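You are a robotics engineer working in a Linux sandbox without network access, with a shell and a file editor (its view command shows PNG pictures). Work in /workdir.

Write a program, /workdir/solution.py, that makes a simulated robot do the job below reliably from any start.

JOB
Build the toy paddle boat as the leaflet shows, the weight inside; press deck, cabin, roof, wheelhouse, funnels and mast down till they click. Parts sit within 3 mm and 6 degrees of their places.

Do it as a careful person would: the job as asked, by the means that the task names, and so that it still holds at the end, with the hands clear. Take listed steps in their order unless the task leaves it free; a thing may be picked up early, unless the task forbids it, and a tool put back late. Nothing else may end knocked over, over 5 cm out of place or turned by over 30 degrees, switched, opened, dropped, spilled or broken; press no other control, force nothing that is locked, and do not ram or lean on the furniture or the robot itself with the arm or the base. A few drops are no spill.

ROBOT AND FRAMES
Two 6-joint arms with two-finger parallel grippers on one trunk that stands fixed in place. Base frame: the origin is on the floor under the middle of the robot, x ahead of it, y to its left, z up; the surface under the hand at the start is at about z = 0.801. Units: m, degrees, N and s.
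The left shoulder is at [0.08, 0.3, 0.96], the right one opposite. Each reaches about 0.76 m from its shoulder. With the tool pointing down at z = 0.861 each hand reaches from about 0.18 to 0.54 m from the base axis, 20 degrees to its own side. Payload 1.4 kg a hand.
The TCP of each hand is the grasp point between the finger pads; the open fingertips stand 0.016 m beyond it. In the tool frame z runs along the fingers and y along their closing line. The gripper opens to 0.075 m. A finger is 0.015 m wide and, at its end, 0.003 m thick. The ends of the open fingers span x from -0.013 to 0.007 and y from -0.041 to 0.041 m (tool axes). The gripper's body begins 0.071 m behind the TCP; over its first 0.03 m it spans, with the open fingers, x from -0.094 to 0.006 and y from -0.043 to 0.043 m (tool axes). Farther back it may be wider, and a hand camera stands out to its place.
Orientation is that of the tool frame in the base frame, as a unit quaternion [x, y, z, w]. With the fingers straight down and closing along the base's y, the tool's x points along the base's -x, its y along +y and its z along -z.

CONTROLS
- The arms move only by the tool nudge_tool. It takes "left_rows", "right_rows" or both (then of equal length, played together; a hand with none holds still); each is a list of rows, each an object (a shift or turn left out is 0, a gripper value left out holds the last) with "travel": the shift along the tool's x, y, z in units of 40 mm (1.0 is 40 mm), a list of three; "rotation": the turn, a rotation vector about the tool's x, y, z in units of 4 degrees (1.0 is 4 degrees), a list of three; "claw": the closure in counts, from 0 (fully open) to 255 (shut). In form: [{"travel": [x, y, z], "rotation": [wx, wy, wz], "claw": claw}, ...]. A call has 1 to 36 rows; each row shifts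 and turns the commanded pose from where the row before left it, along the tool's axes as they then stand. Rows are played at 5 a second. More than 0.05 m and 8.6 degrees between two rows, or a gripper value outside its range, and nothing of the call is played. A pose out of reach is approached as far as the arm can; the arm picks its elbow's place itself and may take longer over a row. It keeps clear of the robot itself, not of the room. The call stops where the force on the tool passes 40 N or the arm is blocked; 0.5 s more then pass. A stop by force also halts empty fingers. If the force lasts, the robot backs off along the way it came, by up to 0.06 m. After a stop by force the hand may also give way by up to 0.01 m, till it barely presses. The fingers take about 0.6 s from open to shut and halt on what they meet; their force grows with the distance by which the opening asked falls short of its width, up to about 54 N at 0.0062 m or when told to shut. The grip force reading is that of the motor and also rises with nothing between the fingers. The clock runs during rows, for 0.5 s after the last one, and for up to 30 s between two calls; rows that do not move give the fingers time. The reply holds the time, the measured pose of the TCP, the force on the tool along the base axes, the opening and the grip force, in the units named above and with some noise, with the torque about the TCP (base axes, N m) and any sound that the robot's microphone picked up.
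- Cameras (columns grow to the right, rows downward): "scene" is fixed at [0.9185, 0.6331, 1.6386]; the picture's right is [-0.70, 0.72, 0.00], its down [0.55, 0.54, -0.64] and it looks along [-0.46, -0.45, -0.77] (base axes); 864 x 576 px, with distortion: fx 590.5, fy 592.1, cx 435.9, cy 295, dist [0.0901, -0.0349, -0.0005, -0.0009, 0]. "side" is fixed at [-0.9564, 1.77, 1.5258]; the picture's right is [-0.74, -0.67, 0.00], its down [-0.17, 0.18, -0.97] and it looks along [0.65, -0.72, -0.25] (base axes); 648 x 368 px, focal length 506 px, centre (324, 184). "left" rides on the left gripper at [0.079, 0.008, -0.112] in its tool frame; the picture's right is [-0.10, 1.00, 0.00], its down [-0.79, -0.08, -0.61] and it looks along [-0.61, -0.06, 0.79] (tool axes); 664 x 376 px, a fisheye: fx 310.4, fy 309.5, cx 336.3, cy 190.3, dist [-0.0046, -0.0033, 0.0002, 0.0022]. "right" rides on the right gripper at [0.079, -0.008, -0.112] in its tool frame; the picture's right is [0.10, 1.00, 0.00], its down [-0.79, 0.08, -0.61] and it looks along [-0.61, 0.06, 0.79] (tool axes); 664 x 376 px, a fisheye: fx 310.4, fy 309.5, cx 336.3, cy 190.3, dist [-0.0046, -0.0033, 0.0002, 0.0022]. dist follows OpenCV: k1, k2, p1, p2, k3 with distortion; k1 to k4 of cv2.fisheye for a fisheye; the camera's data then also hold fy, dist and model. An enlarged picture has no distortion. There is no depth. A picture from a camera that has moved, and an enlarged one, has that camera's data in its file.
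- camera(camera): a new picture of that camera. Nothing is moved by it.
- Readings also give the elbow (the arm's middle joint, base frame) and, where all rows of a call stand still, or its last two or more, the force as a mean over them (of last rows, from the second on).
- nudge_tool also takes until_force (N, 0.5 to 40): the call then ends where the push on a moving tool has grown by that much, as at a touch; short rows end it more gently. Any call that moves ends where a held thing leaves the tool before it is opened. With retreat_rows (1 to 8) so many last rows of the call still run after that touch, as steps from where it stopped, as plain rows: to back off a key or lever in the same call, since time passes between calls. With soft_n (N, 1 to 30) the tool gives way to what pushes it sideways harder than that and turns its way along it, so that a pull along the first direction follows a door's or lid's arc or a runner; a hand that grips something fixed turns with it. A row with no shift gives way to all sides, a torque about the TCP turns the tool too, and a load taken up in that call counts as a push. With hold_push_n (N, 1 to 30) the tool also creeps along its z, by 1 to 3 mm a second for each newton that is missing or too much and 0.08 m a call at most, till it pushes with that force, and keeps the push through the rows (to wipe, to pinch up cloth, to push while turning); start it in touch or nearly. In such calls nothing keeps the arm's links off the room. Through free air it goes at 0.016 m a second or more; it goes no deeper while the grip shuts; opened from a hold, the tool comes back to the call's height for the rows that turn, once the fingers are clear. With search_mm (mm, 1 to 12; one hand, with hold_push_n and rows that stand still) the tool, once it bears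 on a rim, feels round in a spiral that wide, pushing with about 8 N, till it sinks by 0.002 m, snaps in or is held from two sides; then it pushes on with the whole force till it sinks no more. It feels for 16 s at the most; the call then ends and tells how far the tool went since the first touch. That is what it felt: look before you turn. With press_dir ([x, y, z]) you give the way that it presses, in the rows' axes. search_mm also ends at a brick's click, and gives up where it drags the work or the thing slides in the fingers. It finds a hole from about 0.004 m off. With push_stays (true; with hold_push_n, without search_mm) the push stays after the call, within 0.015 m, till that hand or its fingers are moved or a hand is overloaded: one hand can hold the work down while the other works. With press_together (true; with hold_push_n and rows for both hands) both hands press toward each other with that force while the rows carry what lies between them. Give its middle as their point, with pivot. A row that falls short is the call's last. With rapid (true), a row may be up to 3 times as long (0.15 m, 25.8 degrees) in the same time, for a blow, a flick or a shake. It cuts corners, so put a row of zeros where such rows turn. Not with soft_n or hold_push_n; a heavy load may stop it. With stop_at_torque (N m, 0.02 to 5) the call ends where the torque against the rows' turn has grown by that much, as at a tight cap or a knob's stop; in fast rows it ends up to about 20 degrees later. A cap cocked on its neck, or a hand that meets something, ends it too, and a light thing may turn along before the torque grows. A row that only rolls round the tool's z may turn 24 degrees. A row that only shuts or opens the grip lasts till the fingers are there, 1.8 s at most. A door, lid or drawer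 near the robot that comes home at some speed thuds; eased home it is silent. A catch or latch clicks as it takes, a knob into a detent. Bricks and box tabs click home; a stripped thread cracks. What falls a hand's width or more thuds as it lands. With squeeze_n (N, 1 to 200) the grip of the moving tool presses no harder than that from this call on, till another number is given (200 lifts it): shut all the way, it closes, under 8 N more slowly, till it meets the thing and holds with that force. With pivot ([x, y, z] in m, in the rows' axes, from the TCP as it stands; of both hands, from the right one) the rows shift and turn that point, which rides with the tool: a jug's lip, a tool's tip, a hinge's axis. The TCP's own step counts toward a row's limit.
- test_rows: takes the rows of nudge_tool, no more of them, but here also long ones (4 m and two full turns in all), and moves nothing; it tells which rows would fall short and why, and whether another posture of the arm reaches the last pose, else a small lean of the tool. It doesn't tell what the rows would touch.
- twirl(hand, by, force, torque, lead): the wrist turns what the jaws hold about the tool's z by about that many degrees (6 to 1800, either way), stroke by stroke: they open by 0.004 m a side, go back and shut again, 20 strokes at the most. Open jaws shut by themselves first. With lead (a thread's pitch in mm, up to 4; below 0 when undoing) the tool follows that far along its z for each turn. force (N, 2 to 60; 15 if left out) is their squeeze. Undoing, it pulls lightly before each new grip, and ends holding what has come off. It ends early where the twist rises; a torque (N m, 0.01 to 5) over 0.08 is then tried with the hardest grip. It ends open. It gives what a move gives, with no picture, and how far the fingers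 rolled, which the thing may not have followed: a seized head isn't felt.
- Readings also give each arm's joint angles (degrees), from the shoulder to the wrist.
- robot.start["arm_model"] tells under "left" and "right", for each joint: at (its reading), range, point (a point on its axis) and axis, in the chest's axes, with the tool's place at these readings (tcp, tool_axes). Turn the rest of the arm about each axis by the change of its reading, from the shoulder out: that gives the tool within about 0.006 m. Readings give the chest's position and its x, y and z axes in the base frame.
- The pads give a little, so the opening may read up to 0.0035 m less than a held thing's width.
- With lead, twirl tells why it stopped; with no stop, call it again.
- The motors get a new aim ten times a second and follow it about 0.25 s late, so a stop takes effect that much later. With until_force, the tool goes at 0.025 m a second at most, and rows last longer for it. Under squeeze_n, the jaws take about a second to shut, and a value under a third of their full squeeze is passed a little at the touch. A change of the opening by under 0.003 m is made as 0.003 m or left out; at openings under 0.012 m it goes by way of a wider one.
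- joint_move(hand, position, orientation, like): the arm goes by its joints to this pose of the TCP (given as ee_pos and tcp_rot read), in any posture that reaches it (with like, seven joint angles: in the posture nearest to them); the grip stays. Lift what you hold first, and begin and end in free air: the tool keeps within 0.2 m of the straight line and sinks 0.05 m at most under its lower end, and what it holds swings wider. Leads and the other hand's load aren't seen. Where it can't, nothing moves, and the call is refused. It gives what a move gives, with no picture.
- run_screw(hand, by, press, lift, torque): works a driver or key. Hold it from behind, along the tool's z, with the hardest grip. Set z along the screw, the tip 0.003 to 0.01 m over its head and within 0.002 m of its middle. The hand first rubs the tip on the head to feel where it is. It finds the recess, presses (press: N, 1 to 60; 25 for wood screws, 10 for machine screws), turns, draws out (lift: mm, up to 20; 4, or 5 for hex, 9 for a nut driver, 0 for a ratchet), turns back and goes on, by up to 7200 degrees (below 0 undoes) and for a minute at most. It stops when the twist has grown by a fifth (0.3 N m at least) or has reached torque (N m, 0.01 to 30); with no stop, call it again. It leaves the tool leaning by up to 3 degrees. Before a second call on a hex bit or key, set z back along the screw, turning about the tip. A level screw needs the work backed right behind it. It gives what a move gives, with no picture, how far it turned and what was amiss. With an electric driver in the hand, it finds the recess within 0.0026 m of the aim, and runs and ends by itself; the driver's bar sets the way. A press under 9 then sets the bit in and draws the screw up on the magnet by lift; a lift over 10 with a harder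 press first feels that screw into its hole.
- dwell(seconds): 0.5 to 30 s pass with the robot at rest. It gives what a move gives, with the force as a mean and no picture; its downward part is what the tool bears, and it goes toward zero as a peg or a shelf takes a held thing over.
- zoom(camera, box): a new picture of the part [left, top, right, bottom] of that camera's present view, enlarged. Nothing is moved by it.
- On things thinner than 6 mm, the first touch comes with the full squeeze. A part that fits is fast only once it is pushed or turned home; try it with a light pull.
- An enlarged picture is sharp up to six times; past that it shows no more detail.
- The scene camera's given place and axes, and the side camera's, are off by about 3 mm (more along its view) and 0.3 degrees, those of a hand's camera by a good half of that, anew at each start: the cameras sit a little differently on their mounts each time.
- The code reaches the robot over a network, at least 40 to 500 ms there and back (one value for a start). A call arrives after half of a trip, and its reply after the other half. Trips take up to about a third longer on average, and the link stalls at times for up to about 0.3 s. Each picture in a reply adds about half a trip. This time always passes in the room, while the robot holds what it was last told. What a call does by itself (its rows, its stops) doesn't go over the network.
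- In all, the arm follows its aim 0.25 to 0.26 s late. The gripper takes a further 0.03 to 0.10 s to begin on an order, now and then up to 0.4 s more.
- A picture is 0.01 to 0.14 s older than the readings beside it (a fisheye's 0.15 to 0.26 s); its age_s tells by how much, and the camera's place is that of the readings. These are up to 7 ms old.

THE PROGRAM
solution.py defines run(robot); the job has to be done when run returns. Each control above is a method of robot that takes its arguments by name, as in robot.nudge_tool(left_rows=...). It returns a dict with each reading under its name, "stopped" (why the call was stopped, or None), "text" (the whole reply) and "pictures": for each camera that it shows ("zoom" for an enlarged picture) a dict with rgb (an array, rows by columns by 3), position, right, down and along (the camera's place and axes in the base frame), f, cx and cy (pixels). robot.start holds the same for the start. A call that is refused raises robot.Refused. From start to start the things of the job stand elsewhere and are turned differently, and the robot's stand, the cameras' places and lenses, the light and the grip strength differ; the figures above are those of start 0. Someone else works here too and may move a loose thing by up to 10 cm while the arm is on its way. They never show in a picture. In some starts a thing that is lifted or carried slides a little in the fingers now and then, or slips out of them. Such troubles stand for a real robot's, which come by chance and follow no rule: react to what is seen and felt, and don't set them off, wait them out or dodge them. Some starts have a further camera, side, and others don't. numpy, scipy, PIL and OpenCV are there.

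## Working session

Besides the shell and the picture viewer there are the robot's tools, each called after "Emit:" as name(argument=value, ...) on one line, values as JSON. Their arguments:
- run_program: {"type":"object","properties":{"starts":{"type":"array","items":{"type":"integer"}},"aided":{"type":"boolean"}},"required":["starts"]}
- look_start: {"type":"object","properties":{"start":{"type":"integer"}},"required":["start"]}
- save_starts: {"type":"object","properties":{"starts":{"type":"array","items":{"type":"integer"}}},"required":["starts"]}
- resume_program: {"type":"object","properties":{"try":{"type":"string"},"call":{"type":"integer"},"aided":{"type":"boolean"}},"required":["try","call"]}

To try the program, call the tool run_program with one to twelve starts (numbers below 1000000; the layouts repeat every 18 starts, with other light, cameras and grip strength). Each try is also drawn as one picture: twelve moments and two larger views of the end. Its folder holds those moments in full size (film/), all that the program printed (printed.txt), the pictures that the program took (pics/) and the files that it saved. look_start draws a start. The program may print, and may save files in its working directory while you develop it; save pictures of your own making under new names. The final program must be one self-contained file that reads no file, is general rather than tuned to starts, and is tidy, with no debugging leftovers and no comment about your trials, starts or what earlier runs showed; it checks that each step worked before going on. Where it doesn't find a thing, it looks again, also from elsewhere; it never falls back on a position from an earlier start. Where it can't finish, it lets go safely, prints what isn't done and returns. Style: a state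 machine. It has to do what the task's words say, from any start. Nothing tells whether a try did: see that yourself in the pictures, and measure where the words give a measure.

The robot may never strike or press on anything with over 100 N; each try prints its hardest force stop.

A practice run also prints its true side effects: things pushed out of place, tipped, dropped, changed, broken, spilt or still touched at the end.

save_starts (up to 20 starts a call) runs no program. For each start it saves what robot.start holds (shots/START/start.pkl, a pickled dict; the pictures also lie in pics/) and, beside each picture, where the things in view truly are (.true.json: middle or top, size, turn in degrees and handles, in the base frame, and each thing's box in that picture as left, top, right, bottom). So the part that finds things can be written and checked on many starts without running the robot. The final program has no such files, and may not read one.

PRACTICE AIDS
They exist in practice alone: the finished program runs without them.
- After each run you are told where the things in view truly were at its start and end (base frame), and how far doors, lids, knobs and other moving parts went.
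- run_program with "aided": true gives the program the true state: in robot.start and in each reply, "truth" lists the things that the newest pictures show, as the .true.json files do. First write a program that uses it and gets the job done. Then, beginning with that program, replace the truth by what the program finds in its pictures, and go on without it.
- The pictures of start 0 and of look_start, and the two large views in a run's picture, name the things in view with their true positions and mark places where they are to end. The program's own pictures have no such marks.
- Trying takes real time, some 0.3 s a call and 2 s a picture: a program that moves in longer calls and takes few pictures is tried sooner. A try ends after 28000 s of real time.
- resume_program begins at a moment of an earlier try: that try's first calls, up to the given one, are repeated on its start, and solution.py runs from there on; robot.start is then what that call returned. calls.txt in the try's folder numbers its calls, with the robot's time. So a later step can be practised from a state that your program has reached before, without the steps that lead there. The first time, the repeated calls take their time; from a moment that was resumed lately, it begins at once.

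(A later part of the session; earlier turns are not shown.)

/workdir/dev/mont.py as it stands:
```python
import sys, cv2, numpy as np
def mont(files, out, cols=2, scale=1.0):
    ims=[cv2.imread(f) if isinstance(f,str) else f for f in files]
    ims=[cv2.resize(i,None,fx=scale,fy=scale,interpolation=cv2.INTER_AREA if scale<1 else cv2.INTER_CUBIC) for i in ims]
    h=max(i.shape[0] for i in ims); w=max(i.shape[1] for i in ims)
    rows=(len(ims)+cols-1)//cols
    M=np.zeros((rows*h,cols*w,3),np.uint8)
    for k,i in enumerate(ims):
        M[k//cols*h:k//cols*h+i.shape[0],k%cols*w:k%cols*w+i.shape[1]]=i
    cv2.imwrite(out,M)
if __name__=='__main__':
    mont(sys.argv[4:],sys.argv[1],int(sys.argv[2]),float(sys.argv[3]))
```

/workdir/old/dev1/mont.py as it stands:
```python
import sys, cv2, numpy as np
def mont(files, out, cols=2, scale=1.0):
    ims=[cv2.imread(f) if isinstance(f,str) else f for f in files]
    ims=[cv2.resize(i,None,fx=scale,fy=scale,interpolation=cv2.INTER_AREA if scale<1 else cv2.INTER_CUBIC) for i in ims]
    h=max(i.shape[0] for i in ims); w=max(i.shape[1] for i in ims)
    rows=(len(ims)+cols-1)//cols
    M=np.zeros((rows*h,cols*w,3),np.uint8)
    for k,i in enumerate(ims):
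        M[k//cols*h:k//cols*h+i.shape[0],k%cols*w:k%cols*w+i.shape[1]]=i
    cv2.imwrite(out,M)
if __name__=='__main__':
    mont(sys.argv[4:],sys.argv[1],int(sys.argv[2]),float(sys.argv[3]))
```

Emit:
run_program(starts=[53,42,35,48,49,50,51,52,18,20,27,28], aided=true)

```text
start 53: the program ran to its end; ended at 1121 s after 397 calls; force stops 0; side effects: pb wheel is still touched; picture: runs/023_start53/film.png
truly, at the start (base frame, m): boat hull middle [0.435, -0.136, 0.843], turned -112.0 degrees; metal weight middle [0.504, 0.317, 0.817], turned -172.0 degrees; paddle wheel middle [0.424, 0.239, 0.837], turned -110.0 degrees; green flag middle [0.376, 0.181, 0.824], turned -97.0 degrees; life ring middle [0.541, -0.107, 0.82], turned -96.0 degrees; boat deck middle [0.542, 0.137, 0.825], turned -96.0 degrees; boat cabin middle [0.443, -0.385, 0.832], turned -77.0 degrees; cabin roof middle [0.464, -0.526, 0.829], turned 92.0 degrees; boat wheelhouse middle [0.361, -0.421, 0.83], turned 141.0 degrees; orange funnel middle [0.344, -0.278, 0.825], turned 105.0 degrees; orange funnel middle [0.565, -0.527, 0.817], turned 131.0 degrees; boat mast middle [0.378, -0.5, 0.856], turned -96.0 degrees; pacifier middle [0.684, 0.327, 0.83], turned -96.0 degrees; tweezers middle [0.672, 0.218, 0.81], turned -16.0 degrees; spare toothbrush head middle [0.654, 0.144, 0.845], turned -96.0 degrees; makeup drawer middle [0.609, 0.263, 0.666], slid to 0.0 (shut 0.0, open 0.425)
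truly, at the end (base frame, m): boat hull middle [0.435, -0.135, 0.843], turned -112.0 degrees; metal weight middle [0.431, -0.146, 0.85], turned 68.0 degrees; paddle wheel middle [0.328, -0.448, 1.05], turned 149.0 degrees; green flag middle [0.376, 0.181, 0.824], turned -97.0 degrees; life ring middle [0.454, -0.088, 0.861], turned -82.0 degrees; boat deck middle [0.427, -0.154, 0.861], turned -112.0 degrees; boat cabin middle [0.443, -0.385, 0.832], turned -77.0 degrees; cabin roof middle [0.464, -0.526, 0.829], turned 92.0 degrees; boat wheelhouse middle [0.361, -0.421, 0.83], turned 141.0 degrees; orange funnel middle [0.343, -0.278, 0.825], turned 147.0 degrees; orange funnel middle [0.565, -0.527, 0.817], turned 131.0 degrees; boat mast middle [0.374, -0.549, 0.822], turned 148.0 degrees; dabber dish middle [0.602, -0.439, 0.898], slid to -0.0 (shut 0.0, open 0.004); polish remover dabber middle [0.602, -0.439, 0.849], turned -96.0 degrees; gel pot lid middle [0.59, -0.548, 0.834], turned -96.0 degrees; gel polish pot middle [0.59, -0.548, 0.818], turned -96.0 degrees
truly, parts that move: makeup drawer slides from 0 (shut) to 425 (open) mm: 0 at the start, 0 to 0 on the way, 0 at the end; dabber dish slides from 0 (shut) to 4 (open) mm: -0 at the start, -0 to -0 on the way, -0 at the end; nail care drawer slides from 0 (shut) to 425 (open) mm: 0 at the start, 0 to 0 on the way, 0 at the end
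Not done: the paddle wheel is not on its seat; the cabin is not on its seat; the roof is not on its seat; the wheelhouse is not on its seat; the funnel is not on its seat; the funnel is not on its seat; the mast is not on its seat; the flag is not on its seat.

start 42: the program ran to its end; ended at 809 s after 444 calls; force stops 0; side effects: none; picture: runs/023_start42/film.png
truly, at the start (base frame, m): boat hull middle [0.446, -0.027, 0.843], turned -96.0 degrees; metal weight middle [0.39, 0.135, 0.826], turned 61.0 degrees; paddle wheel middle [0.429, 0.265, 0.837], turned -92.0 degrees; green flag middle [0.545, 0.092, 0.824], turned -23.0 degrees; life ring middle [0.361, 0.075, 0.82], turned -137.0 degrees; boat deck middle [0.527, 0.245, 0.825], turned -96.0 degrees; boat cabin middle [0.309, -0.409, 0.832], turned -98.0 degrees; cabin roof middle [0.38, -0.246, 0.829], turned -127.0 degrees; boat wheelhouse middle [0.36, -0.022, 0.83], turned -151.0 degrees; orange funnel middle [0.506, -0.083, 0.824], turned 132.0 degrees; orange funnel middle [0.542, -0.428, 0.816], turned -178.0 degrees; boat mast middle [0.36, -0.392, 0.856], turned -96.0 degrees; dabber dish middle [0.584, -0.331, 0.897], slid to -0.0 (shut 0.0, open 0.004); polish remover dabber middle [0.584, -0.331, 0.849], turned -96.0 degrees; gel pot lid middle [0.571, -0.441, 0.834], turned -96.0 degrees; gel polish pot middle [0.571, -0.441, 0.818], turned -96.0 degrees
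truly, at the end (base frame, m): boat hull middle [0.441, -0.028, 0.843], turned -95.0 degrees; metal weight middle [0.44, -0.039, 0.85], turned 85.0 degrees; paddle wheel middle [0.45, 0.07, 0.853], turned -95.0 degrees; green flag middle [0.433, -0.114, 0.927], turned -93.0 degrees; life ring middle [0.446, 0.021, 0.861], turned 32.0 degrees; boat deck middle [0.439, -0.049, 0.861], turned -96.0 degrees; boat cabin middle [0.44, -0.04, 0.873], turned -96.0 degrees; cabin roof middle [0.44, -0.04, 0.896], turned -95.0 degrees; boat wheelhouse middle [0.438, -0.06, 0.91], turned -94.0 degrees; orange funnel middle [0.457, -0.016, 0.917], turned 149.0 degrees; orange funnel middle [0.427, -0.014, 0.917], turned -110.0 degrees; boat mast middle [0.434, -0.104, 0.897], turned -95.0 degrees; dabber dish middle [0.584, -0.331, 0.897], slid to -0.0 (shut 0.0, open 0.004); gel pot lid middle [0.572, -0.441, 0.834], turned -96.0 degrees; first false fingernail middle [0.564, -0.508, 0.827], turned -96.0 degrees; second false fingernail middle [0.562, -0.524, 0.827], turned -96.0 degrees
truly, parts that move: dabber dish slides from 0 (shut) to 4 (open) mm: -0 at the start, -0 to -0 on the way, -0 at the end; nail care drawer slides from 0 (shut) to 425 (open) mm: 0 at the start, 0 to 0 on the way, 0 at the end; wax warmer dial turns from 0 (shut) to 140 (open) degrees: 0 at the start, 0 to 0 on the way, 0 at the end
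The boat is built.

start 35: the program ran to its end; ended at 703 s after 471 calls; force stops 0; side effects: none; picture: runs/023_start35/film.png
truly, at the start (base frame, m): boat hull middle [0.435, -0.136, 0.837], turned -112.0 degrees; metal weight middle [0.504, 0.317, 0.812], turned -172.0 degrees; paddle wheel middle [0.424, 0.239, 0.832], turned -110.0 degrees; green flag middle [0.376, 0.181, 0.818], turned -97.0 degrees; life ring middle [0.541, -0.107, 0.815], turned -96.0 degrees; boat deck middle [0.542, 0.137, 0.819], turned -96.0 degrees; boat cabin middle [0.443, -0.385, 0.827], turned -77.0 degrees; cabin roof middle [0.464, -0.526, 0.824], turned 92.0 degrees; boat wheelhouse middle [0.361, -0.421, 0.825], turned 141.0 degrees; orange funnel middle [0.344, -0.278, 0.819], turned 105.0 degrees; orange funnel middle [0.565, -0.527, 0.811], turned 131.0 degrees; boat mast middle [0.378, -0.5, 0.85], turned -96.0 degrees; pacifier middle [0.684, 0.327, 0.825], turned -96.0 degrees; tweezers middle [0.672, 0.218, 0.805], turned -16.0 degrees; spare toothbrush head middle [0.654, 0.144, 0.84], turned -96.0 degrees; makeup drawer middle [0.609, 0.263, 0.66], slid to 0.0 (shut 0.0, open 0.425)
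truly, at the end (base frame, m): boat hull middle [0.433, -0.135, 0.837], turned -112.0 degrees; metal weight middle [0.429, -0.146, 0.845], turned 68.0 degrees; paddle wheel middle [0.472, -0.044, 0.848], turned -112.0 degrees; green flag middle [0.401, -0.214, 0.921], turned -112.0 degrees; life ring middle [0.452, -0.088, 0.856], turned -89.0 degrees; boat deck middle [0.426, -0.154, 0.855], turned -112.0 degrees; boat cabin middle [0.429, -0.146, 0.868], turned 68.0 degrees; cabin roof middle [0.429, -0.146, 0.891], turned -112.0 degrees; boat wheelhouse middle [0.421, -0.164, 0.905], turned 68.0 degrees; orange funnel middle [0.452, -0.128, 0.912], turned 148.0 degrees; orange funnel middle [0.424, -0.117, 0.912], turned 64.0 degrees; boat mast middle [0.405, -0.205, 0.891], turned -43.0 degrees; dabber dish middle [0.602, -0.439, 0.892], slid to -0.0 (shut 0.0, open 0.004); polish remover dabber middle [0.602, -0.439, 0.843], turned -96.0 degrees; gel pot lid middle [0.59, -0.548, 0.828], turned -96.0 degrees; gel polish pot middle [0.59, -0.548, 0.813], turned -96.0 degrees
truly, parts that move: makeup drawer slides from 0 (shut) to 425 (open) mm: 0 at the start, 0 to 0 on the way, 0 at the end; dabber dish slides from 0 (shut) to 4 (open) mm: -0 at the start, -0 to -0 on the way, -0 at the end; nail care drawer slides from 0 (shut) to 425 (open) mm: 0 at the start, 0 to 0 on the way, 0 at the end
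Setback: the mast does not go onto its seat
The boat is built.

start 48: the program ran to its end; ended at 617 s after 413 calls; force stops 0; side effects: none; picture: runs/023_start48/film.png
truly, at the start (base frame, m): boat hull middle [0.406, -0.041, 0.828], turned -91.0 degrees; metal weight middle [0.302, 0.04, 0.811], turned 164.0 degrees; paddle wheel middle [0.32, 0.28, 0.822], turned -26.0 degrees; green flag middle [0.323, 0.386, 0.809], turned 17.0 degrees; life ring middle [0.479, 0.077, 0.805], turned -95.0 degrees; boat deck middle [0.462, 0.237, 0.81], turned -91.0 degrees; boat cabin middle [0.464, -0.242, 0.817], turned -177.0 degrees; cabin roof middle [0.455, -0.404, 0.814], turned 126.0 degrees; boat wheelhouse middle [0.29, -0.256, 0.815], turned 178.0 degrees; orange funnel middle [0.283, -0.328, 0.809], turned 63.0 degrees; orange funnel middle [0.385, -0.335, 0.81], turned 42.0 degrees; boat mast middle [0.354, -0.412, 0.841], turned -91.0 degrees; boat work board middle [0.401, -0.042, 0.801], turned -91.0 degrees; dabber dish middle [0.573, -0.343, 0.882], slid to -0.0 (shut 0.0, open 0.004); polish remover dabber middle [0.573, -0.343, 0.834], turned -91.0 degrees; spare toothbrush head middle [0.576, 0.242, 0.83], turned -91.0 degrees
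truly, at the end (base frame, m): boat hull middle [0.403, -0.04, 0.828], turned -91.0 degrees; metal weight middle [0.402, -0.052, 0.835], turned -91.0 degrees; paddle wheel middle [0.405, 0.058, 0.838], turned -91.0 degrees; green flag middle [0.401, -0.126, 0.912], turned -91.0 degrees; life ring middle [0.405, 0.009, 0.846], turned 91.0 degrees; boat deck middle [0.403, -0.061, 0.846], turned -91.0 degrees; boat cabin middle [0.403, -0.052, 0.858], turned -91.0 degrees; cabin roof middle [0.403, -0.052, 0.882], turned -91.0 degrees; boat wheelhouse middle [0.402, -0.072, 0.896], turned 179.0 degrees; orange funnel middle [0.388, -0.027, 0.903], turned 161.0 degrees; orange funnel middle [0.418, -0.027, 0.903], turned 119.0 degrees; boat mast middle [0.401, -0.116, 0.882], turned -89.0 degrees; dabber dish middle [0.573, -0.343, 0.882], slid to -0.0 (shut 0.0, open 0.004); gel pot lid middle [0.57, -0.453, 0.819], turned -91.0 degrees; polish remover dabber middle [0.573, -0.343, 0.834], turned -91.0 degrees; first false fingernail middle [0.569, -0.521, 0.812], turned -91.0 degrees
truly, parts that move: dabber dish slides from 0 (shut) to 4 (open) mm: -0 at the start, -0 to -0 on the way, -0 at the end; nail care drawer slides from 0 (shut) to 425 (open) mm: 0 at the start, 0 to 0 on the way, 0 at the end; makeup drawer slides from 0 (shut) to 425 (open) mm: 0 at the start, 0 to 0 on the way, 0 at the end
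The boat is built.

start 49: the program ran to its end; ended at 779 s after 416 calls; force stops 0; side effects: none; picture: runs/023_start49/film.png
truly, at the start (base frame, m): boat hull middle [0.41, -0.021, 0.827], turned -89.0 degrees; metal weight middle [0.436, 0.391, 0.811], turned -156.0 degrees; paddle wheel middle [0.321, 0.186, 0.822], turned 29.0 degrees; green flag middle [0.438, 0.128, 0.808], turned 156.0 degrees; life ring middle [0.483, 0.08, 0.805], turned 154.0 degrees; boat deck middle [0.455, 0.259, 0.809], turned -89.0 degrees; boat cabin middle [0.452, -0.236, 0.817], turned 17.0 degrees; cabin roof middle [0.494, -0.385, 0.814], turned -81.0 degrees; boat wheelhouse middle [0.315, 0.002, 0.815], turned -9.0 degrees; orange funnel middle [0.333, -0.108, 0.809], turned -83.0 degrees; orange funnel middle [0.319, -0.343, 0.809], turned -125.0 degrees; boat mast middle [0.372, -0.393, 0.84], turned -89.0 degrees; dabber dish middle [0.586, -0.305, 0.882], slid to -0.0 (shut 0.0, open 0.004); boat work board middle [0.405, -0.023, 0.8], turned -89.0 degrees; spare toothbrush head middle [0.566, 0.28, 0.83], turned -89.0 degrees; spare toothbrush head middle [0.566, 0.25, 0.83], turned -89.0 degrees
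truly, at the end (base frame, m): boat hull middle [0.407, -0.023, 0.827], turned -89.0 degrees; metal weight middle [0.407, -0.035, 0.835], turned 90.0 degrees; paddle wheel middle [0.406, 0.075, 0.838], turned -89.0 degrees; green flag middle [0.408, -0.109, 0.911], turned -89.0 degrees; life ring middle [0.407, 0.026, 0.846], turned 142.0 degrees; boat deck middle [0.407, -0.044, 0.845], turned -89.0 degrees; boat cabin middle [0.407, -0.035, 0.858], turned 91.0 degrees; cabin roof middle [0.407, -0.035, 0.881], turned -90.0 degrees; boat wheelhouse middle [0.408, -0.055, 0.895], turned 0.0 degrees; orange funnel middle [0.392, -0.01, 0.902], turned 176.0 degrees; orange funnel middle [0.422, -0.01, 0.902], turned 167.0 degrees; boat mast middle [0.408, -0.099, 0.881], turned -84.0 degrees; dabber dish middle [0.586, -0.305, 0.882], slid to -0.0 (shut 0.0, open 0.004); pacifier middle [0.572, 0.465, 0.815], turned -89.0 degrees; gel pot lid middle [0.588, -0.415, 0.819], turned -89.0 degrees; first false fingernail middle [0.589, -0.483, 0.812], turned -89.0 degrees
truly, parts that move: dabber dish slides from 0 (shut) to 4 (open) mm: -0 at the start, -0 to -0 on the way, -0 at the end; makeup drawer slides from 0 (shut) to 425 (open) mm: 0 at the start, 0 to 0 on the way, 0 at the end; nail care drawer slides from 0 (shut) to 425 (open) mm: 0 at the start, 0 to 0 on the way, 0 at the end
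The boat is built.

start 50: the program ran to its end; ended at 756 s after 458 calls; force stops 0; side effects: none; picture: runs/023_start50/film.png
truly, at the start (base frame, m): boat hull middle [0.399, 0.025, 0.845], turned -88.0 degrees; metal weight middle [0.309, 0.087, 0.829], turned 156.0 degrees; paddle wheel middle [0.302, 0.269, 0.84], turned 67.0 degrees; green flag middle [0.307, 0.161, 0.826], turned 38.0 degrees; life ring middle [0.304, 0.44, 0.823], turned -166.0 degrees; boat deck middle [0.444, 0.373, 0.827], turned 92.0 degrees; boat cabin middle [0.331, -0.144, 0.835], turned 158.0 degrees; cabin roof middle [0.441, -0.257, 0.832], turned -120.0 degrees; boat wheelhouse middle [0.306, -0.259, 0.833], turned 32.0 degrees; orange funnel middle [0.28, 0.035, 0.827], turned 165.0 degrees; orange funnel middle [0.345, -0.311, 0.827], turned 153.0 degrees; boat mast middle [0.369, -0.349, 0.858], turned -88.0 degrees; spare toothbrush head middle [0.549, 0.299, 0.848], turned -88.0 degrees; spare toothbrush head middle [0.547, 0.329, 0.848], turned -88.0 degrees; dabber dish middle [0.582, -0.255, 0.9], slid to -0.0 (shut 0.0, open 0.004); polish remover dabber middle [0.582, -0.255, 0.851], turned -88.0 degrees
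truly, at the end (base frame, m): boat hull middle [0.393, 0.018, 0.845], turned -87.0 degrees; metal weight middle [0.394, 0.006, 0.853], turned 93.0 degrees; paddle wheel middle [0.389, 0.115, 0.856], turned 93.0 degrees; green flag middle [0.397, -0.068, 0.929], turned -87.0 degrees; life ring middle [0.39, 0.066, 0.864], turned 1.0 degrees; boat deck middle [0.394, -0.003, 0.863], turned -87.0 degrees; boat cabin middle [0.394, 0.006, 0.876], turned -87.0 degrees; cabin roof middle [0.394, 0.006, 0.899], turned -87.0 degrees; boat wheelhouse middle [0.394, -0.014, 0.913], turned 93.0 degrees; orange funnel middle [0.407, 0.032, 0.92], turned 169.0 degrees; orange funnel middle [0.377, 0.03, 0.92], turned -173.0 degrees; boat mast middle [0.397, -0.058, 0.899], turned -78.0 degrees; pacifier middle [0.55, 0.514, 0.833], turned -88.0 degrees; spare toothbrush head middle [0.547, 0.329, 0.848], turned -88.0 degrees; tweezers middle [0.554, 0.405, 0.813], turned -8.0 degrees; spare toothbrush head middle [0.549, 0.299, 0.848], turned -88.0 degrees
truly, parts that move: dabber dish slides from 0 (shut) to 4 (open) mm: -0 at the start, -0 to -0 on the way, -0 at the end; nail care drawer slides from 0 (shut) to 425 (open) mm: 0 at the start, 0 to 0 on the way, 0 at the end; makeup drawer slides from 0 (shut) to 425 (open) mm: 0 at the start, 0 to 0 on the way, 0 at the end
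Setback: there is no free way for the left arm
Setback: there is no free way for the left arm
Setback: there is no free way for the left arm
The boat is built.

start 51: the program ran to its end; ended at 972 s after 507 calls; force stops 0; side effects: none; picture: runs/023_start51/film.png
truly, at the start (base frame, m): boat hull middle [0.491, -0.03, 0.826], turned 124.0 degrees; metal weight middle [0.6, 0.355, 0.809], turned -18.0 degrees; paddle wheel middle [0.456, 0.29, 0.82], turned -52.0 degrees; green flag middle [0.471, 0.362, 0.807], turned -39.0 degrees; life ring middle [0.469, 0.177, 0.803], turned -139.0 degrees; boat deck middle [0.568, 0.238, 0.808], turned -96.0 degrees; boat cabin middle [0.5, -0.248, 0.815], turned 83.0 degrees; cabin roof middle [0.478, -0.456, 0.812], turned 143.0 degrees; boat wheelhouse middle [0.363, -0.214, 0.813], turned 163.0 degrees; orange funnel middle [0.368, -0.414, 0.808], turned -59.0 degrees; orange funnel middle [0.377, -0.316, 0.808], turned 23.0 degrees; boat mast middle [0.408, -0.401, 0.839], turned -96.0 degrees; boat work board middle [0.485, -0.037, 0.799], turned -96.0 degrees; dabber dish middle [0.636, -0.326, 0.881], slid to -0.0 (shut 0.0, open 0.004); polish remover dabber middle [0.636, -0.326, 0.832], turned -96.0 degrees; spare toothbrush head middle [0.683, 0.257, 0.828], turned -96.0 degrees
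truly, at the end (base frame, m): boat hull middle [0.412, -0.049, 0.826], turned 82.0 degrees; metal weight middle [0.414, -0.037, 0.833], turned -98.0 degrees; paddle wheel middle [0.4, -0.145, 0.836], turned -98.0 degrees; green flag middle [0.424, 0.037, 0.91], turned 82.0 degrees; life ring middle [0.406, -0.097, 0.844], turned -123.0 degrees; boat deck middle [0.415, -0.028, 0.844], turned 83.0 degrees; boat cabin middle [0.414, -0.037, 0.857], turned 82.0 degrees; cabin roof middle [0.414, -0.037, 0.88], turned 83.0 degrees; boat wheelhouse middle [0.417, -0.017, 0.894], turned 173.0 degrees; orange funnel middle [0.396, -0.06, 0.901], turned 156.0 degrees; orange funnel middle [0.426, -0.063, 0.901], turned -16.0 degrees; boat mast middle [0.422, 0.027, 0.88], turned 97.0 degrees; dabber dish middle [0.636, -0.326, 0.881], slid to -0.0 (shut 0.0, open 0.004); gel pot lid middle [0.625, -0.436, 0.817], turned -96.0 degrees; first false fingernail middle [0.618, -0.503, 0.81], turned -96.0 degrees; second false fingernail middle [0.617, -0.519, 0.81], turned -96.0 degrees
truly, parts that move: dabber dish slides from 0 (shut) to 4 (open) mm: -0 at the start, -0 to -0 on the way, -0 at the end; nail care drawer slides from 0 (shut) to 425 (open) mm: 0 at the start, 0 to 0 on the way, 0 at the end; makeup drawer slides from 0 (shut) to 425 (open) mm: 0 at the start, 0 to 0 on the way, 0 at the end
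Setback: the roof does not go onto its seat
The boat is built.

start 52: the program ran to its end; ended at 595 s after 394 calls; force stops 0; side effects: none; picture: runs/023_start52/film.png
truly, at the start (base frame, m): boat hull middle [0.391, 0.082, 0.841], turned -101.0 degrees; metal weight middle [0.292, 0.145, 0.824], turned -55.0 degrees; paddle wheel middle [0.328, 0.32, 0.835], turned -89.0 degrees; green flag middle [0.322, 0.451, 0.822], turned -3.0 degrees; life ring middle [0.265, 0.235, 0.818], turned -15.0 degrees; boat deck middle [0.428, 0.314, 0.823], turned -89.0 degrees; boat cabin middle [0.352, -0.181, 0.83], turned -167.0 degrees; cabin roof middle [0.452, -0.242, 0.827], turned -170.0 degrees; boat wheelhouse middle [0.354, -0.109, 0.828], turned 113.0 degrees; orange funnel middle [0.418, -0.059, 0.823], turned 163.0 degrees; orange funnel middle [0.285, -0.179, 0.823], turned 0.0 degrees; boat mast middle [0.345, -0.339, 0.854], turned -89.0 degrees; spare toothbrush head middle [0.539, 0.305, 0.843], turned -89.0 degrees; spare toothbrush head middle [0.539, 0.335, 0.843], turned -89.0 degrees; dabber dish middle [0.559, -0.25, 0.895], slid to -0.0 (shut 0.0, open 0.004); polish remover dabber middle [0.559, -0.25, 0.847], turned -89.0 degrees
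truly, at the end (base frame, m): boat hull middle [0.39, 0.078, 0.841], turned -101.0 degrees; metal weight middle [0.387, 0.067, 0.848], turned -101.0 degrees; paddle wheel middle [0.41, 0.174, 0.851], turned -101.0 degrees; green flag middle [0.373, -0.006, 0.925], turned -101.0 degrees; life ring middle [0.4, 0.127, 0.859], turned -80.0 degrees; boat deck middle [0.386, 0.058, 0.859], turned -101.0 degrees; boat cabin middle [0.388, 0.067, 0.871], turned -101.0 degrees; cabin roof middle [0.388, 0.067, 0.894], turned -101.0 degrees; boat wheelhouse middle [0.384, 0.047, 0.908], turned 169.0 degrees; orange funnel middle [0.378, 0.094, 0.915], turned 171.0 degrees; orange funnel middle [0.407, 0.088, 0.915], turned 94.0 degrees; boat mast middle [0.375, 0.004, 0.895], turned -70.0 degrees; spare toothbrush head middle [0.539, 0.335, 0.843], turned -89.0 degrees; pacifier middle [0.545, 0.52, 0.828], turned -89.0 degrees; third false fingernail middle [0.563, -0.46, 0.825], turned -89.0 degrees; second false fingernail middle [0.563, -0.444, 0.825], turned -89.0 degrees
truly, parts that move: dabber dish slides from 0 (shut) to 4 (open) mm: -0 at the start, -0 to -0 on the way, -0 at the end; nail care drawer slides from 0 (shut) to 425 (open) mm: 0 at the start, 0 to 0 on the way, 0 at the end; makeup drawer slides from 0 (shut) to 425 (open) mm: 0 at the start, 0 to 0 on the way, 0 at the end
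The boat is built.

start 18: the program ran to its end; ended at 328 s after 185 calls; force stops 0; side effects: none; picture: runs/023_start18/film.png
truly, at the start (base frame, m): boat hull middle [0.585, 0.085, 0.835], turned -88.0 degrees; metal weight middle [0.526, 0.256, 0.818], turned 23.0 degrees; paddle wheel middle [0.46, 0.157, 0.829], turned 20.0 degrees; green flag middle [0.414, 0.38, 0.816], turned -102.0 degrees; life ring middle [0.421, 0.017, 0.812], turned -149.0 degrees; boat deck middle [0.527, 0.455, 0.817], turned -60.0 degrees; boat cabin middle [0.509, -0.131, 0.824], turned 155.0 degrees; cabin roof middle [0.607, -0.282, 0.821], turned -87.0 degrees; boat wheelhouse middle [0.453, -0.046, 0.822], turned -53.0 degrees; orange funnel middle [0.547, -0.195, 0.816], turned 138.0 degrees; orange funnel middle [0.458, -0.365, 0.816], turned 21.0 degrees; boat mast middle [0.505, -0.347, 0.848], turned -87.0 degrees; spare toothbrush head middle [0.676, 0.303, 0.837], turned -87.0 degrees; spare toothbrush head middle [0.674, 0.333, 0.837], turned -87.0 degrees; tweezers middle [0.68, 0.409, 0.802], turned -7.0 degrees; boat work board middle [0.525, 0.024, 0.808], turned -87.0 degrees
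truly, at the end (base frame, m): boat hull middle [0.516, 0.075, 0.835], turned -177.0 degrees; metal weight middle [0.504, 0.074, 0.842], turned 3.0 degrees; paddle wheel middle [0.456, 0.155, 0.829], turned 20.0 degrees; green flag middle [0.414, 0.38, 0.816], turned -102.0 degrees; life ring middle [0.445, -0.002, 0.812], turned -151.0 degrees; boat deck middle [0.495, 0.074, 0.853], turned -177.0 degrees; boat cabin middle [0.509, -0.131, 0.824], turned 155.0 degrees; cabin roof middle [0.607, -0.282, 0.821], turned -87.0 degrees; boat wheelhouse middle [0.453, -0.046, 0.822], turned -53.0 degrees; orange funnel middle [0.547, -0.196, 0.816], turned 179.0 degrees; orange funnel middle [0.457, -0.365, 0.816], turned 62.0 degrees; boat mast middle [0.505, -0.347, 0.848], turned -87.0 degrees; pacifier middle [0.674, 0.518, 0.822], turned -87.0 degrees; spare toothbrush head middle [0.674, 0.333, 0.837], turned -87.0 degrees
truly, parts that move: dabber dish slides from 0 (shut) to 4 (open) mm: -0 at the start, -0 to -0 on the way, -0 at the end; nail care drawer slides from 0 (shut) to 425 (open) mm: 0 at the start, 0 to 0 on the way, 0 at the end; makeup drawer slides from 0 (shut) to 425 (open) mm: 0 at the start, 0 to 0 on the way, 0 at the end
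Not done: the life ring is not on its seat; the paddle wheel is not on its seat; the cabin is not on its seat; the roof is not on its seat; the wheelhouse is not on its seat; the funnel is not on its seat; the funnel is not on its seat; the mast is not on its seat; the flag is not on its seat.

start 20: the program ran to its end; ended at 805 s after 442 calls; force stops 0; side effects: none; picture: runs/023_start20/film.png
truly, at the start (base frame, m): boat hull middle [0.305, -0.184, 0.831], turned 104.0 degrees; metal weight middle [0.309, 0.282, 0.815], turned -29.0 degrees; paddle wheel middle [0.257, -0.014, 0.826], turned 136.0 degrees; green flag middle [0.455, 0.166, 0.804], turned -104.0 degrees; life ring middle [0.395, -0.178, 0.809], turned -87.0 degrees; boat deck middle [0.385, 0.146, 0.813], turned -86.0 degrees; boat cabin middle [0.456, -0.541, 0.821], turned -120.0 degrees; cabin roof middle [0.381, -0.443, 0.818], turned -177.0 degrees; boat wheelhouse middle [0.363, -0.555, 0.819], turned 80.0 degrees; orange funnel middle [0.477, -0.365, 0.813], turned 123.0 degrees; orange funnel middle [0.382, -0.345, 0.813], turned -105.0 degrees; boat mast middle [0.333, -0.51, 0.844], turned -86.0 degrees; boat work board middle [0.349, -0.138, 0.804], turned -86.0 degrees; pacifier middle [0.498, 0.373, 0.819], turned -87.0 degrees; spare toothbrush head middle [0.499, 0.188, 0.834], turned -87.0 degrees; dabber dish middle [0.544, -0.395, 0.886], slid to -0.0 (shut 0.0, open 0.004)
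truly, at the end (base frame, m): boat hull middle [0.302, -0.185, 0.831], turned 105.0 degrees; metal weight middle [0.299, -0.173, 0.839], turned -75.0 degrees; paddle wheel middle [0.327, -0.28, 0.842], turned 105.0 degrees; green flag middle [0.28, -0.102, 0.915], turned 105.0 degrees; life ring middle [0.314, -0.232, 0.85], turned 8.0 degrees; boat deck middle [0.296, -0.165, 0.849], turned 105.0 degrees; boat cabin middle [0.299, -0.173, 0.862], turned 105.0 degrees; cabin roof middle [0.299, -0.173, 0.885], turned 105.0 degrees; boat wheelhouse middle [0.293, -0.154, 0.899], turned -165.0 degrees; orange funnel middle [0.32, -0.194, 0.906], turned 170.0 degrees; orange funnel middle [0.291, -0.201, 0.906], turned -107.0 degrees; boat mast middle [0.282, -0.112, 0.885], turned 81.0 degrees; dabber dish middle [0.544, -0.395, 0.886], slid to -0.0 (shut 0.0, open 0.004); dental retainer middle [0.507, 0.466, 0.801], turned -67.0 degrees; pacifier middle [0.498, 0.373, 0.819], turned -87.0 degrees; polish remover dabber middle [0.544, -0.395, 0.837], turned -87.0 degrees
truly, parts that move: dabber dish slides from 0 (shut) to 4 (open) mm: -0 at the start, -0 to -0 on the way, -0 at the end; nail care drawer slides from 0 (shut) to 425 (open) mm: 0 at the start, 0 to 0 on the way, 0 at the end
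The boat is built.

start 27: the program ran to its end; ended at 727 s after 456 calls; force stops 0; side effects: none; picture: runs/023_start27/film.png
truly, at the start (base frame, m): boat hull middle [0.494, -0.173, 0.831], turned -95.0 degrees; metal weight middle [0.436, -0.035, 0.814], turned -79.0 degrees; paddle wheel middle [0.545, 0.265, 0.821], turned 168.0 degrees; green flag middle [0.473, 0.054, 0.812], turned -54.0 degrees; life ring middle [0.418, 0.178, 0.808], turned -141.0 degrees; boat deck middle [0.57, 0.1, 0.813], turned -95.0 degrees; boat cabin middle [0.521, -0.325, 0.82], turned -10.0 degrees; cabin roof middle [0.546, -0.461, 0.817], turned -96.0 degrees; boat wheelhouse middle [0.419, -0.462, 0.818], turned 146.0 degrees; orange funnel middle [0.477, -0.561, 0.812], turned 164.0 degrees; orange funnel middle [0.473, -0.38, 0.812], turned -14.0 degrees; boat mast middle [0.414, -0.539, 0.844], turned -95.0 degrees; dabber dish middle [0.637, -0.475, 0.885], slid to -0.0 (shut 0.0, open 0.004); boat work board middle [0.489, -0.175, 0.804], turned -95.0 degrees; polish remover dabber middle [0.637, -0.475, 0.837], turned -95.0 degrees; gel pot lid middle [0.626, -0.584, 0.822], turned -95.0 degrees
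truly, at the end (base frame, m): boat hull middle [0.485, -0.176, 0.831], turned -94.0 degrees; metal weight middle [0.483, -0.189, 0.838], turned 86.0 degrees; paddle wheel middle [0.493, -0.079, 0.841], turned 86.0 degrees; green flag middle [0.479, -0.262, 0.915], turned -94.0 degrees; life ring middle [0.489, -0.128, 0.849], turned -150.0 degrees; boat deck middle [0.483, -0.197, 0.849], turned -94.0 degrees; boat cabin middle [0.484, -0.188, 0.861], turned 86.0 degrees; cabin roof middle [0.484, -0.188, 0.884], turned -94.0 degrees; boat wheelhouse middle [0.482, -0.208, 0.898], turned 85.0 degrees; orange funnel middle [0.501, -0.164, 0.905], turned 155.0 degrees; orange funnel middle [0.471, -0.162, 0.905], turned 118.0 degrees; boat mast middle [0.479, -0.252, 0.885], turned -94.0 degrees; dabber dish middle [0.637, -0.475, 0.885], slid to -0.0 (shut 0.0, open 0.004); polish remover dabber middle [0.637, -0.475, 0.837], turned -95.0 degrees; gel pot lid middle [0.626, -0.584, 0.822], turned -95.0 degrees; gel polish pot middle [0.626, -0.584, 0.806], turned -95.0 degrees
truly, parts that move: dabber dish slides from 0 (shut) to 4 (open) mm: -0 at the start, -0 to -0 on the way, -0 at the end; nail care drawer slides from 0 (shut) to 425 (open) mm: 0 at the start, 0 to 0 on the way, 0 at the end; makeup drawer slides from 0 (shut) to 425 (open) mm: 0 at the start, 0 to 0 on the way, 0 at the end
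The boat is built.

start 28: the program ran to its end; ended at 634 s after 425 calls; force stops 0; side effects: none; picture: runs/023_start28/film.png
truly, at the start (base frame, m): boat hull middle [0.366, -0.069, 0.84], turned -107.0 degrees; metal weight middle [0.355, 0.223, 0.823], turned 150.0 degrees; paddle wheel middle [0.29, 0.301, 0.834], turned 151.0 degrees; green flag middle [0.339, 0.335, 0.809], turned -167.0 degrees; life ring middle [0.476, -0.094, 0.817], turned 15.0 degrees; boat deck middle [0.437, 0.177, 0.822], turned -87.0 degrees; boat cabin middle [0.453, -0.303, 0.829], turned -133.0 degrees; cabin roof middle [0.478, -0.434, 0.826], turned 137.0 degrees; boat wheelhouse middle [0.499, -0.519, 0.827], turned -74.0 degrees; orange funnel middle [0.47, -0.051, 0.821], turned 105.0 degrees; orange funnel middle [0.357, -0.243, 0.821], turned -166.0 degrees; boat mast middle [0.372, -0.477, 0.853], turned -87.0 degrees; tweezers middle [0.554, 0.277, 0.807], turned -7.0 degrees; spare toothbrush head middle [0.547, 0.201, 0.842], turned -87.0 degrees; pacifier middle [0.549, 0.387, 0.827], turned -87.0 degrees; dabber dish middle [0.584, -0.382, 0.894], slid to -0.0 (shut 0.0, open 0.004)
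truly, at the end (base frame, m): boat hull middle [0.365, -0.07, 0.84], turned -105.0 degrees; metal weight middle [0.362, -0.081, 0.847], turned -105.0 degrees; paddle wheel middle [0.391, 0.025, 0.85], turned 74.0 degrees; green flag middle [0.342, -0.153, 0.924], turned -106.0 degrees; life ring middle [0.379, -0.022, 0.858], turned -130.0 degrees; boat deck middle [0.359, -0.09, 0.858], turned -105.0 degrees; boat cabin middle [0.362, -0.081, 0.87], turned -106.0 degrees; cabin roof middle [0.362, -0.081, 0.893], turned -105.0 degrees; boat wheelhouse middle [0.356, -0.1, 0.907], turned -105.0 degrees; orange funnel middle [0.354, -0.053, 0.914], turned 136.0 degrees; orange funnel middle [0.383, -0.061, 0.914], turned 159.0 degrees; boat mast middle [0.345, -0.143, 0.894], turned -28.0 degrees; dabber dish middle [0.584, -0.382, 0.894], slid to -0.0 (shut 0.0, open 0.004); pacifier middle [0.549, 0.387, 0.827], turned -87.0 degrees; dental retainer middle [0.559, 0.479, 0.81], turned -67.0 degrees; polish remover dabber middle [0.584, -0.382, 0.846], turned -87.0 degrees
truly, parts that move: dabber dish slides from 0 (shut) to 4 (open) mm: -0 at the start, -0 to -0 on the way, -0 at the end; nail care drawer slides from 0 (shut) to 425 (open) mm: 0 at the start, 0 to 0 on the way, 0 at the end; makeup drawer slides from 0 (shut) to 425 (open) mm: 0 at the start, 0 to 0 on the way, 0 at the end
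The boat is built.
```

```bash
cd /workdir && dev/lg 23 53 'PLAN wheel' ' move |aim |spot|CHOOSE|look' | cut -c1-150 | head -30; echo =====; dev/lg 23 18 'CHECKED deck' ' move |aim |CHOOSE|opening' | cut -c1-150 | head -50
```

```text
 210 c115 p40 PLAN wheel right cost 5.5 width 46 to hull [44.9 15.4] [62 62.]
 210 c115 p40 FETCH wheel
 213 c116 p40 opening 62.0 61.9
 218 c117 p40 travel right [53.7 49 63.5 21 12.7 14.9] shortfall 0.0
 235 c125 p42 grasp miss [ 0.7 -0.4 -0.4 0.2 0.1 -0.4]
 236 c126 p42 opening 0.0 45.1
 238 c127 p42 FIT wheel
 238 c127 p42 travel right [32.1 44.1 54.6 65.3 10 37.4] shortfall 0.0
 246 c131 p44 in hand [-2.3 0 -3.5 -0.1 -0.8 -0.4]
 254 c139 p48 above [-0.7 -0.7 -2.1 -0.4 0.2 -0.1]
 258 c141 p48 down [-0.2 -0.3 0.7 -0.1 -0.2 -0.1]
 258 c141 p48 CHECK wheel
 264 c142 p48 opening 62.0 48.300000000000004
 269 c147 p48 amiss [('wheel', (0.1))]
 269 c147 p48 amiss [('wheel', (0.14))]
 269 c147 p50 CHECKED wheel False 0.00 [-0.3 0.2 0.1 0 -0.1 0.1] ('true', [([-86.7, -1.6, 53 , 0 , 34 ])])
 269 c147 p50 SEARCH wheel
 314 c161 p55 amiss [('cabin', (0.18))]
 314 c161 p55 amiss [('cabin', (0.18))]
 320 c163 p56 amiss [('roof', (0.38))]
 333 c167 p58 amiss [('roof', (0.39)), ('mast', (0.08))]
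 333 c167 p58 amiss [('mast', (0.1))]
 333 c167 p59 SEARCH wheel
 351 c171 p60 amiss [('roof', (0.1))]
 351 c171 p60 amiss [('roof', (0.13))]
 366 c175 p62 amiss [('hull', (0.2))]
 366 c175 p62 amiss [('hull', (0.23))]
 401 c185 p67 SEARCH wheel
 409 c187 p68 SEARCH wheel
 432 c195 p71 amiss [('cabin', (0.42))]
=====
 167 c104 p34 CHECKED deck True 0.91 [ 0.1 0.2 0.5 -0.2 -0 -0.1] ('true', [([20.6, -0.7, 18 , 0 , 0 ])])
 167 c104 p34 PLAN hull left cost 17.8 width 59 to board [15 15.] [75 75.]
 167 c104 p34 FETCH ring
 167 c104 p34 travel left [-25.5 50 47.6 64.7 -1.7 1.2] shortfall 0.0
 170 c106 p35 look board 0.79/52 hull 0.80/87 deck 0.93/89 ring 0.74/108 wheel 0.80/77 cabin 0.66/117 roof 0.67/0 wheelho 0.73/110 funnel 0.58/0
 174 c109 p36 look board 0.70/16 hull 0.71/73 deck 0.94/85 ring 0.75/105 wheel 0.73/72 cabin 0.60/126 roof 0.75/0 wheelho 0.71/120 funnel 0.68/0
 177 c111 p36 grasp miss [-0.1 -0.4 -0.9 -0 -0.4 -0 ]
 181 c113 p36 SET_DOWN ring
 185 c114 p36 travel left [-26.4 52 48.2 69.4 -14.3 -57.1] shortfall 0.0
 188 c116 p37 look board 0.64/22 hull 0.59/71 deck 0.87/89 wheel 0.78/84 cabin 0.58/109 wheelho 0.72/67 funnel 0.33/0
 196 c122 p38 look board 0.77/40 hull 0.65/63 deck 0.91/91 ring 0.57/31 wheel 0.79/85 cabin 0.65/120 roof 0.91/0 wheelho 0.71/101 funnel 0.58/0 funnel
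 196 c122 p38 PLAN ring left cost 6.5 width 29 to hull [30.4 30.4] [45 45.]
 196 c122 p38 FETCH ring
 199 c123 p38 travel left [-47 48.7 61.4 74.6 27.8 106.9] shortfall 0.0
 205 c125 p38 amiss [('ring', (0.02))]
 205 c125 p38 amiss [('ring', (0.02))]
 205 c125 p39 look board 0.81/56 hull 0.44/42 deck 0.85/40 wheel 0.44/10 wheelho 0.67/97
 205 c125 p39 spot ring ('0.56', ([-81.4, -21.9, 0.1]), ([-0., -0., 1.]))
 205 c125 p39 MOVED [ 24.1 -19.4 -0.6 -0.4 0.2 0 ]
 206 c126 p39 PLAN ring left cost 6.5 width 29 to hull [30 30.2] [45 45.]
 206 c126 p39 FETCH ring
 206 c126 p39 travel left [-30.7 37.6 81.3 44.1 -27.9 -58.2] shortfall 0.0
 213 c128 p40 look board 0.82/58 hull 0.42/40 deck 0.89/76 ring 0.62/24 cabin 0.75/75 wheelho 0.75/94 funnel 0.21/11
 217 c131 p41 look board 0.69/16 hull 0.40/13 deck 0.79/32 wheelho 0.72/47
 217 c131 p41 spot ring None
 217 c131 p41 MOVED [-0.1 -1.7 -0.3 0.3 -0.1 -3.1]
 219 c132 p41 SEARCH ring
 226 c134 p42 look board 0.80/85 hull 0.51/58 deck 0.98/83 wheel 0.73/49 cabin 0.84/116 wheelho 0.69/68 flag 0.76/0
 226 c134 p42 spot ring ('0.66', ([-82.2, -21.7, -0 ]), ([-0., -0., 1.]))
 226 c134 p42 PLAN ring left cost 6.7 width 29 to hull [30 30.3] [45 45.]
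 226 c134 p42 FETCH ring
 226 c134 p42 travel left [-30.5 38.9 78.9 46.6 -28.9 -61.8] shortfall 0.0
 233 c136 p43 look board 0.81/61 hull 0.47/36 deck 0.86/68 ring 0.47/11 cabin 0.72/73 wheelho 0.74/83
 233 c136 p43 spot ring ('0.00', ([-105.1, 65.7, -0 ]), ([-0., 0., 1.]))
 237 c139 p44 look board 0.67/19 hull 0.45/26 deck 0.90/31 cabin 0.34/5 wheelho 0.75/53
 237 c139 p44 spot ring None
 237 c139 p44 MOVED [ 0.1 -1.6 -0.1 0.1 0 2.4]
 238 c140 p44 SEARCH ring
 241 c142 p45 look board 0.77/61 hull 0.64/48 deck 0.77/98 wheel 0.75/69 cabin 0.58/91 roof 1.00/0 wheelho 0.68/110 funnel 0.82/0 mast 0.51/0
 241 c142 p45 spot ring ('0.57', ([-82.7, -22.8, 0 ]), ([-0., 0., 1.]))
 241 c142 p45 PLAN ring left cost 6.6 width 29 to hull [30 30.2] [45 45.]
 241 c142 p45 FETCH ring
 241 c142 p45 travel left [-30.6 38.1 80.4 44.6 -28.1 -58.8] shortfall 0.0
 244 c144 p46 look board 0.82/61 hull 0.56/47 deck 0.89/68 ring 0.53/14 cabin 0.71/65 wheelho 0.76/89 funnel 0.04/0 funnel 0.16/9
 244 c144 p46 spot ring None
 248 c147 p47 look board 0.73/20 hull 0.44/27 deck 0.78/32 wheelho 0.72/60
 248 c147 p47 spot ring None
 248 c147 p47 MOVED [ 0 -0.6 0.1 0.3 -0.1 1.3]
 250 c148 p47 SEARCH ring
 253 c150 p48 look board 0.64/87 hull 0.67/76 deck 0.87/97 wheel 0.75/62 cabin 0.58/106 roof 0.94/0 wheelho 0.73/116 funnel 0.51/0 funnel 0.81/0 mast 
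```

```bash
cd /workdir && dev/lg 23 53 'CHECK wheel' 'aim |spot|CHOOSE' | cut -c1-190 | head -12; sed -n 141,148p runs/023_start53/calls.txt | cut -c1-250; cd dev; python -c "
from mont import mont
mont(['/workdir/runs/023_start53/o%03d.jpg'%i for i in (47,48,49,50)]+['/workdir/runs/023_start18/o%03d.jpg'%i for i in (40,41)],'/workdir/v/a.png',3,.6)"
```

```text
 258 c141 p48 CHECK wheel
 264 c142 p48 opening 62.0 48.300000000000004
 269 c145 p48 move right 6 miss [-1.6 0.5 -0.8 -0.4 0.6 -0.1] trim [0 0 5 0 0 0.] F [-0.9 -0.2 -1.7]
 269 c147 p48 amiss [('wheel', (0.1))]
 269 c147 p48 amiss [('wheel', (0.14))]
 269 c147 p50 look hull 0.64/122 deck 0.82/160 ring 0.52/209
 269 c147 p50 CHECKED wheel False 0.00 [-0.3 0.2 0.1 0 -0.1 0.1] ('true', [([-86.7, -1.6, 53 , 0 , 34 ])])
 269 c147 p50 SEARCH wheel
 277 c150 p51 look board 0.74/78 hull 0.44/72 deck 0.85/88 ring 0.02/103 flag 0.64/0
 290 c153 p52 look board 0.58/13 hull 0.70/8
 296 c155 p53 look board 0.77/104 hull 0.74/59 deck 0.93/71 ring 0.44/0 cabin 0.66/0 wheelho 0.74/0 funnel 0.73/0 funnel 0.52/0 mast 0.69/0
 302 c157 p54 look board 0.79/56 flag 1.01/73
141 258.5 s nudge_tool
142 264.2 s nudge_tool
143 265.5 s nudge_tool
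144 266.6 s nudge_tool
145 268.8 s nudge_tool
146 269.0 s zoom
147 269.4 s zoom
148 274.3 s nudge_tool
```

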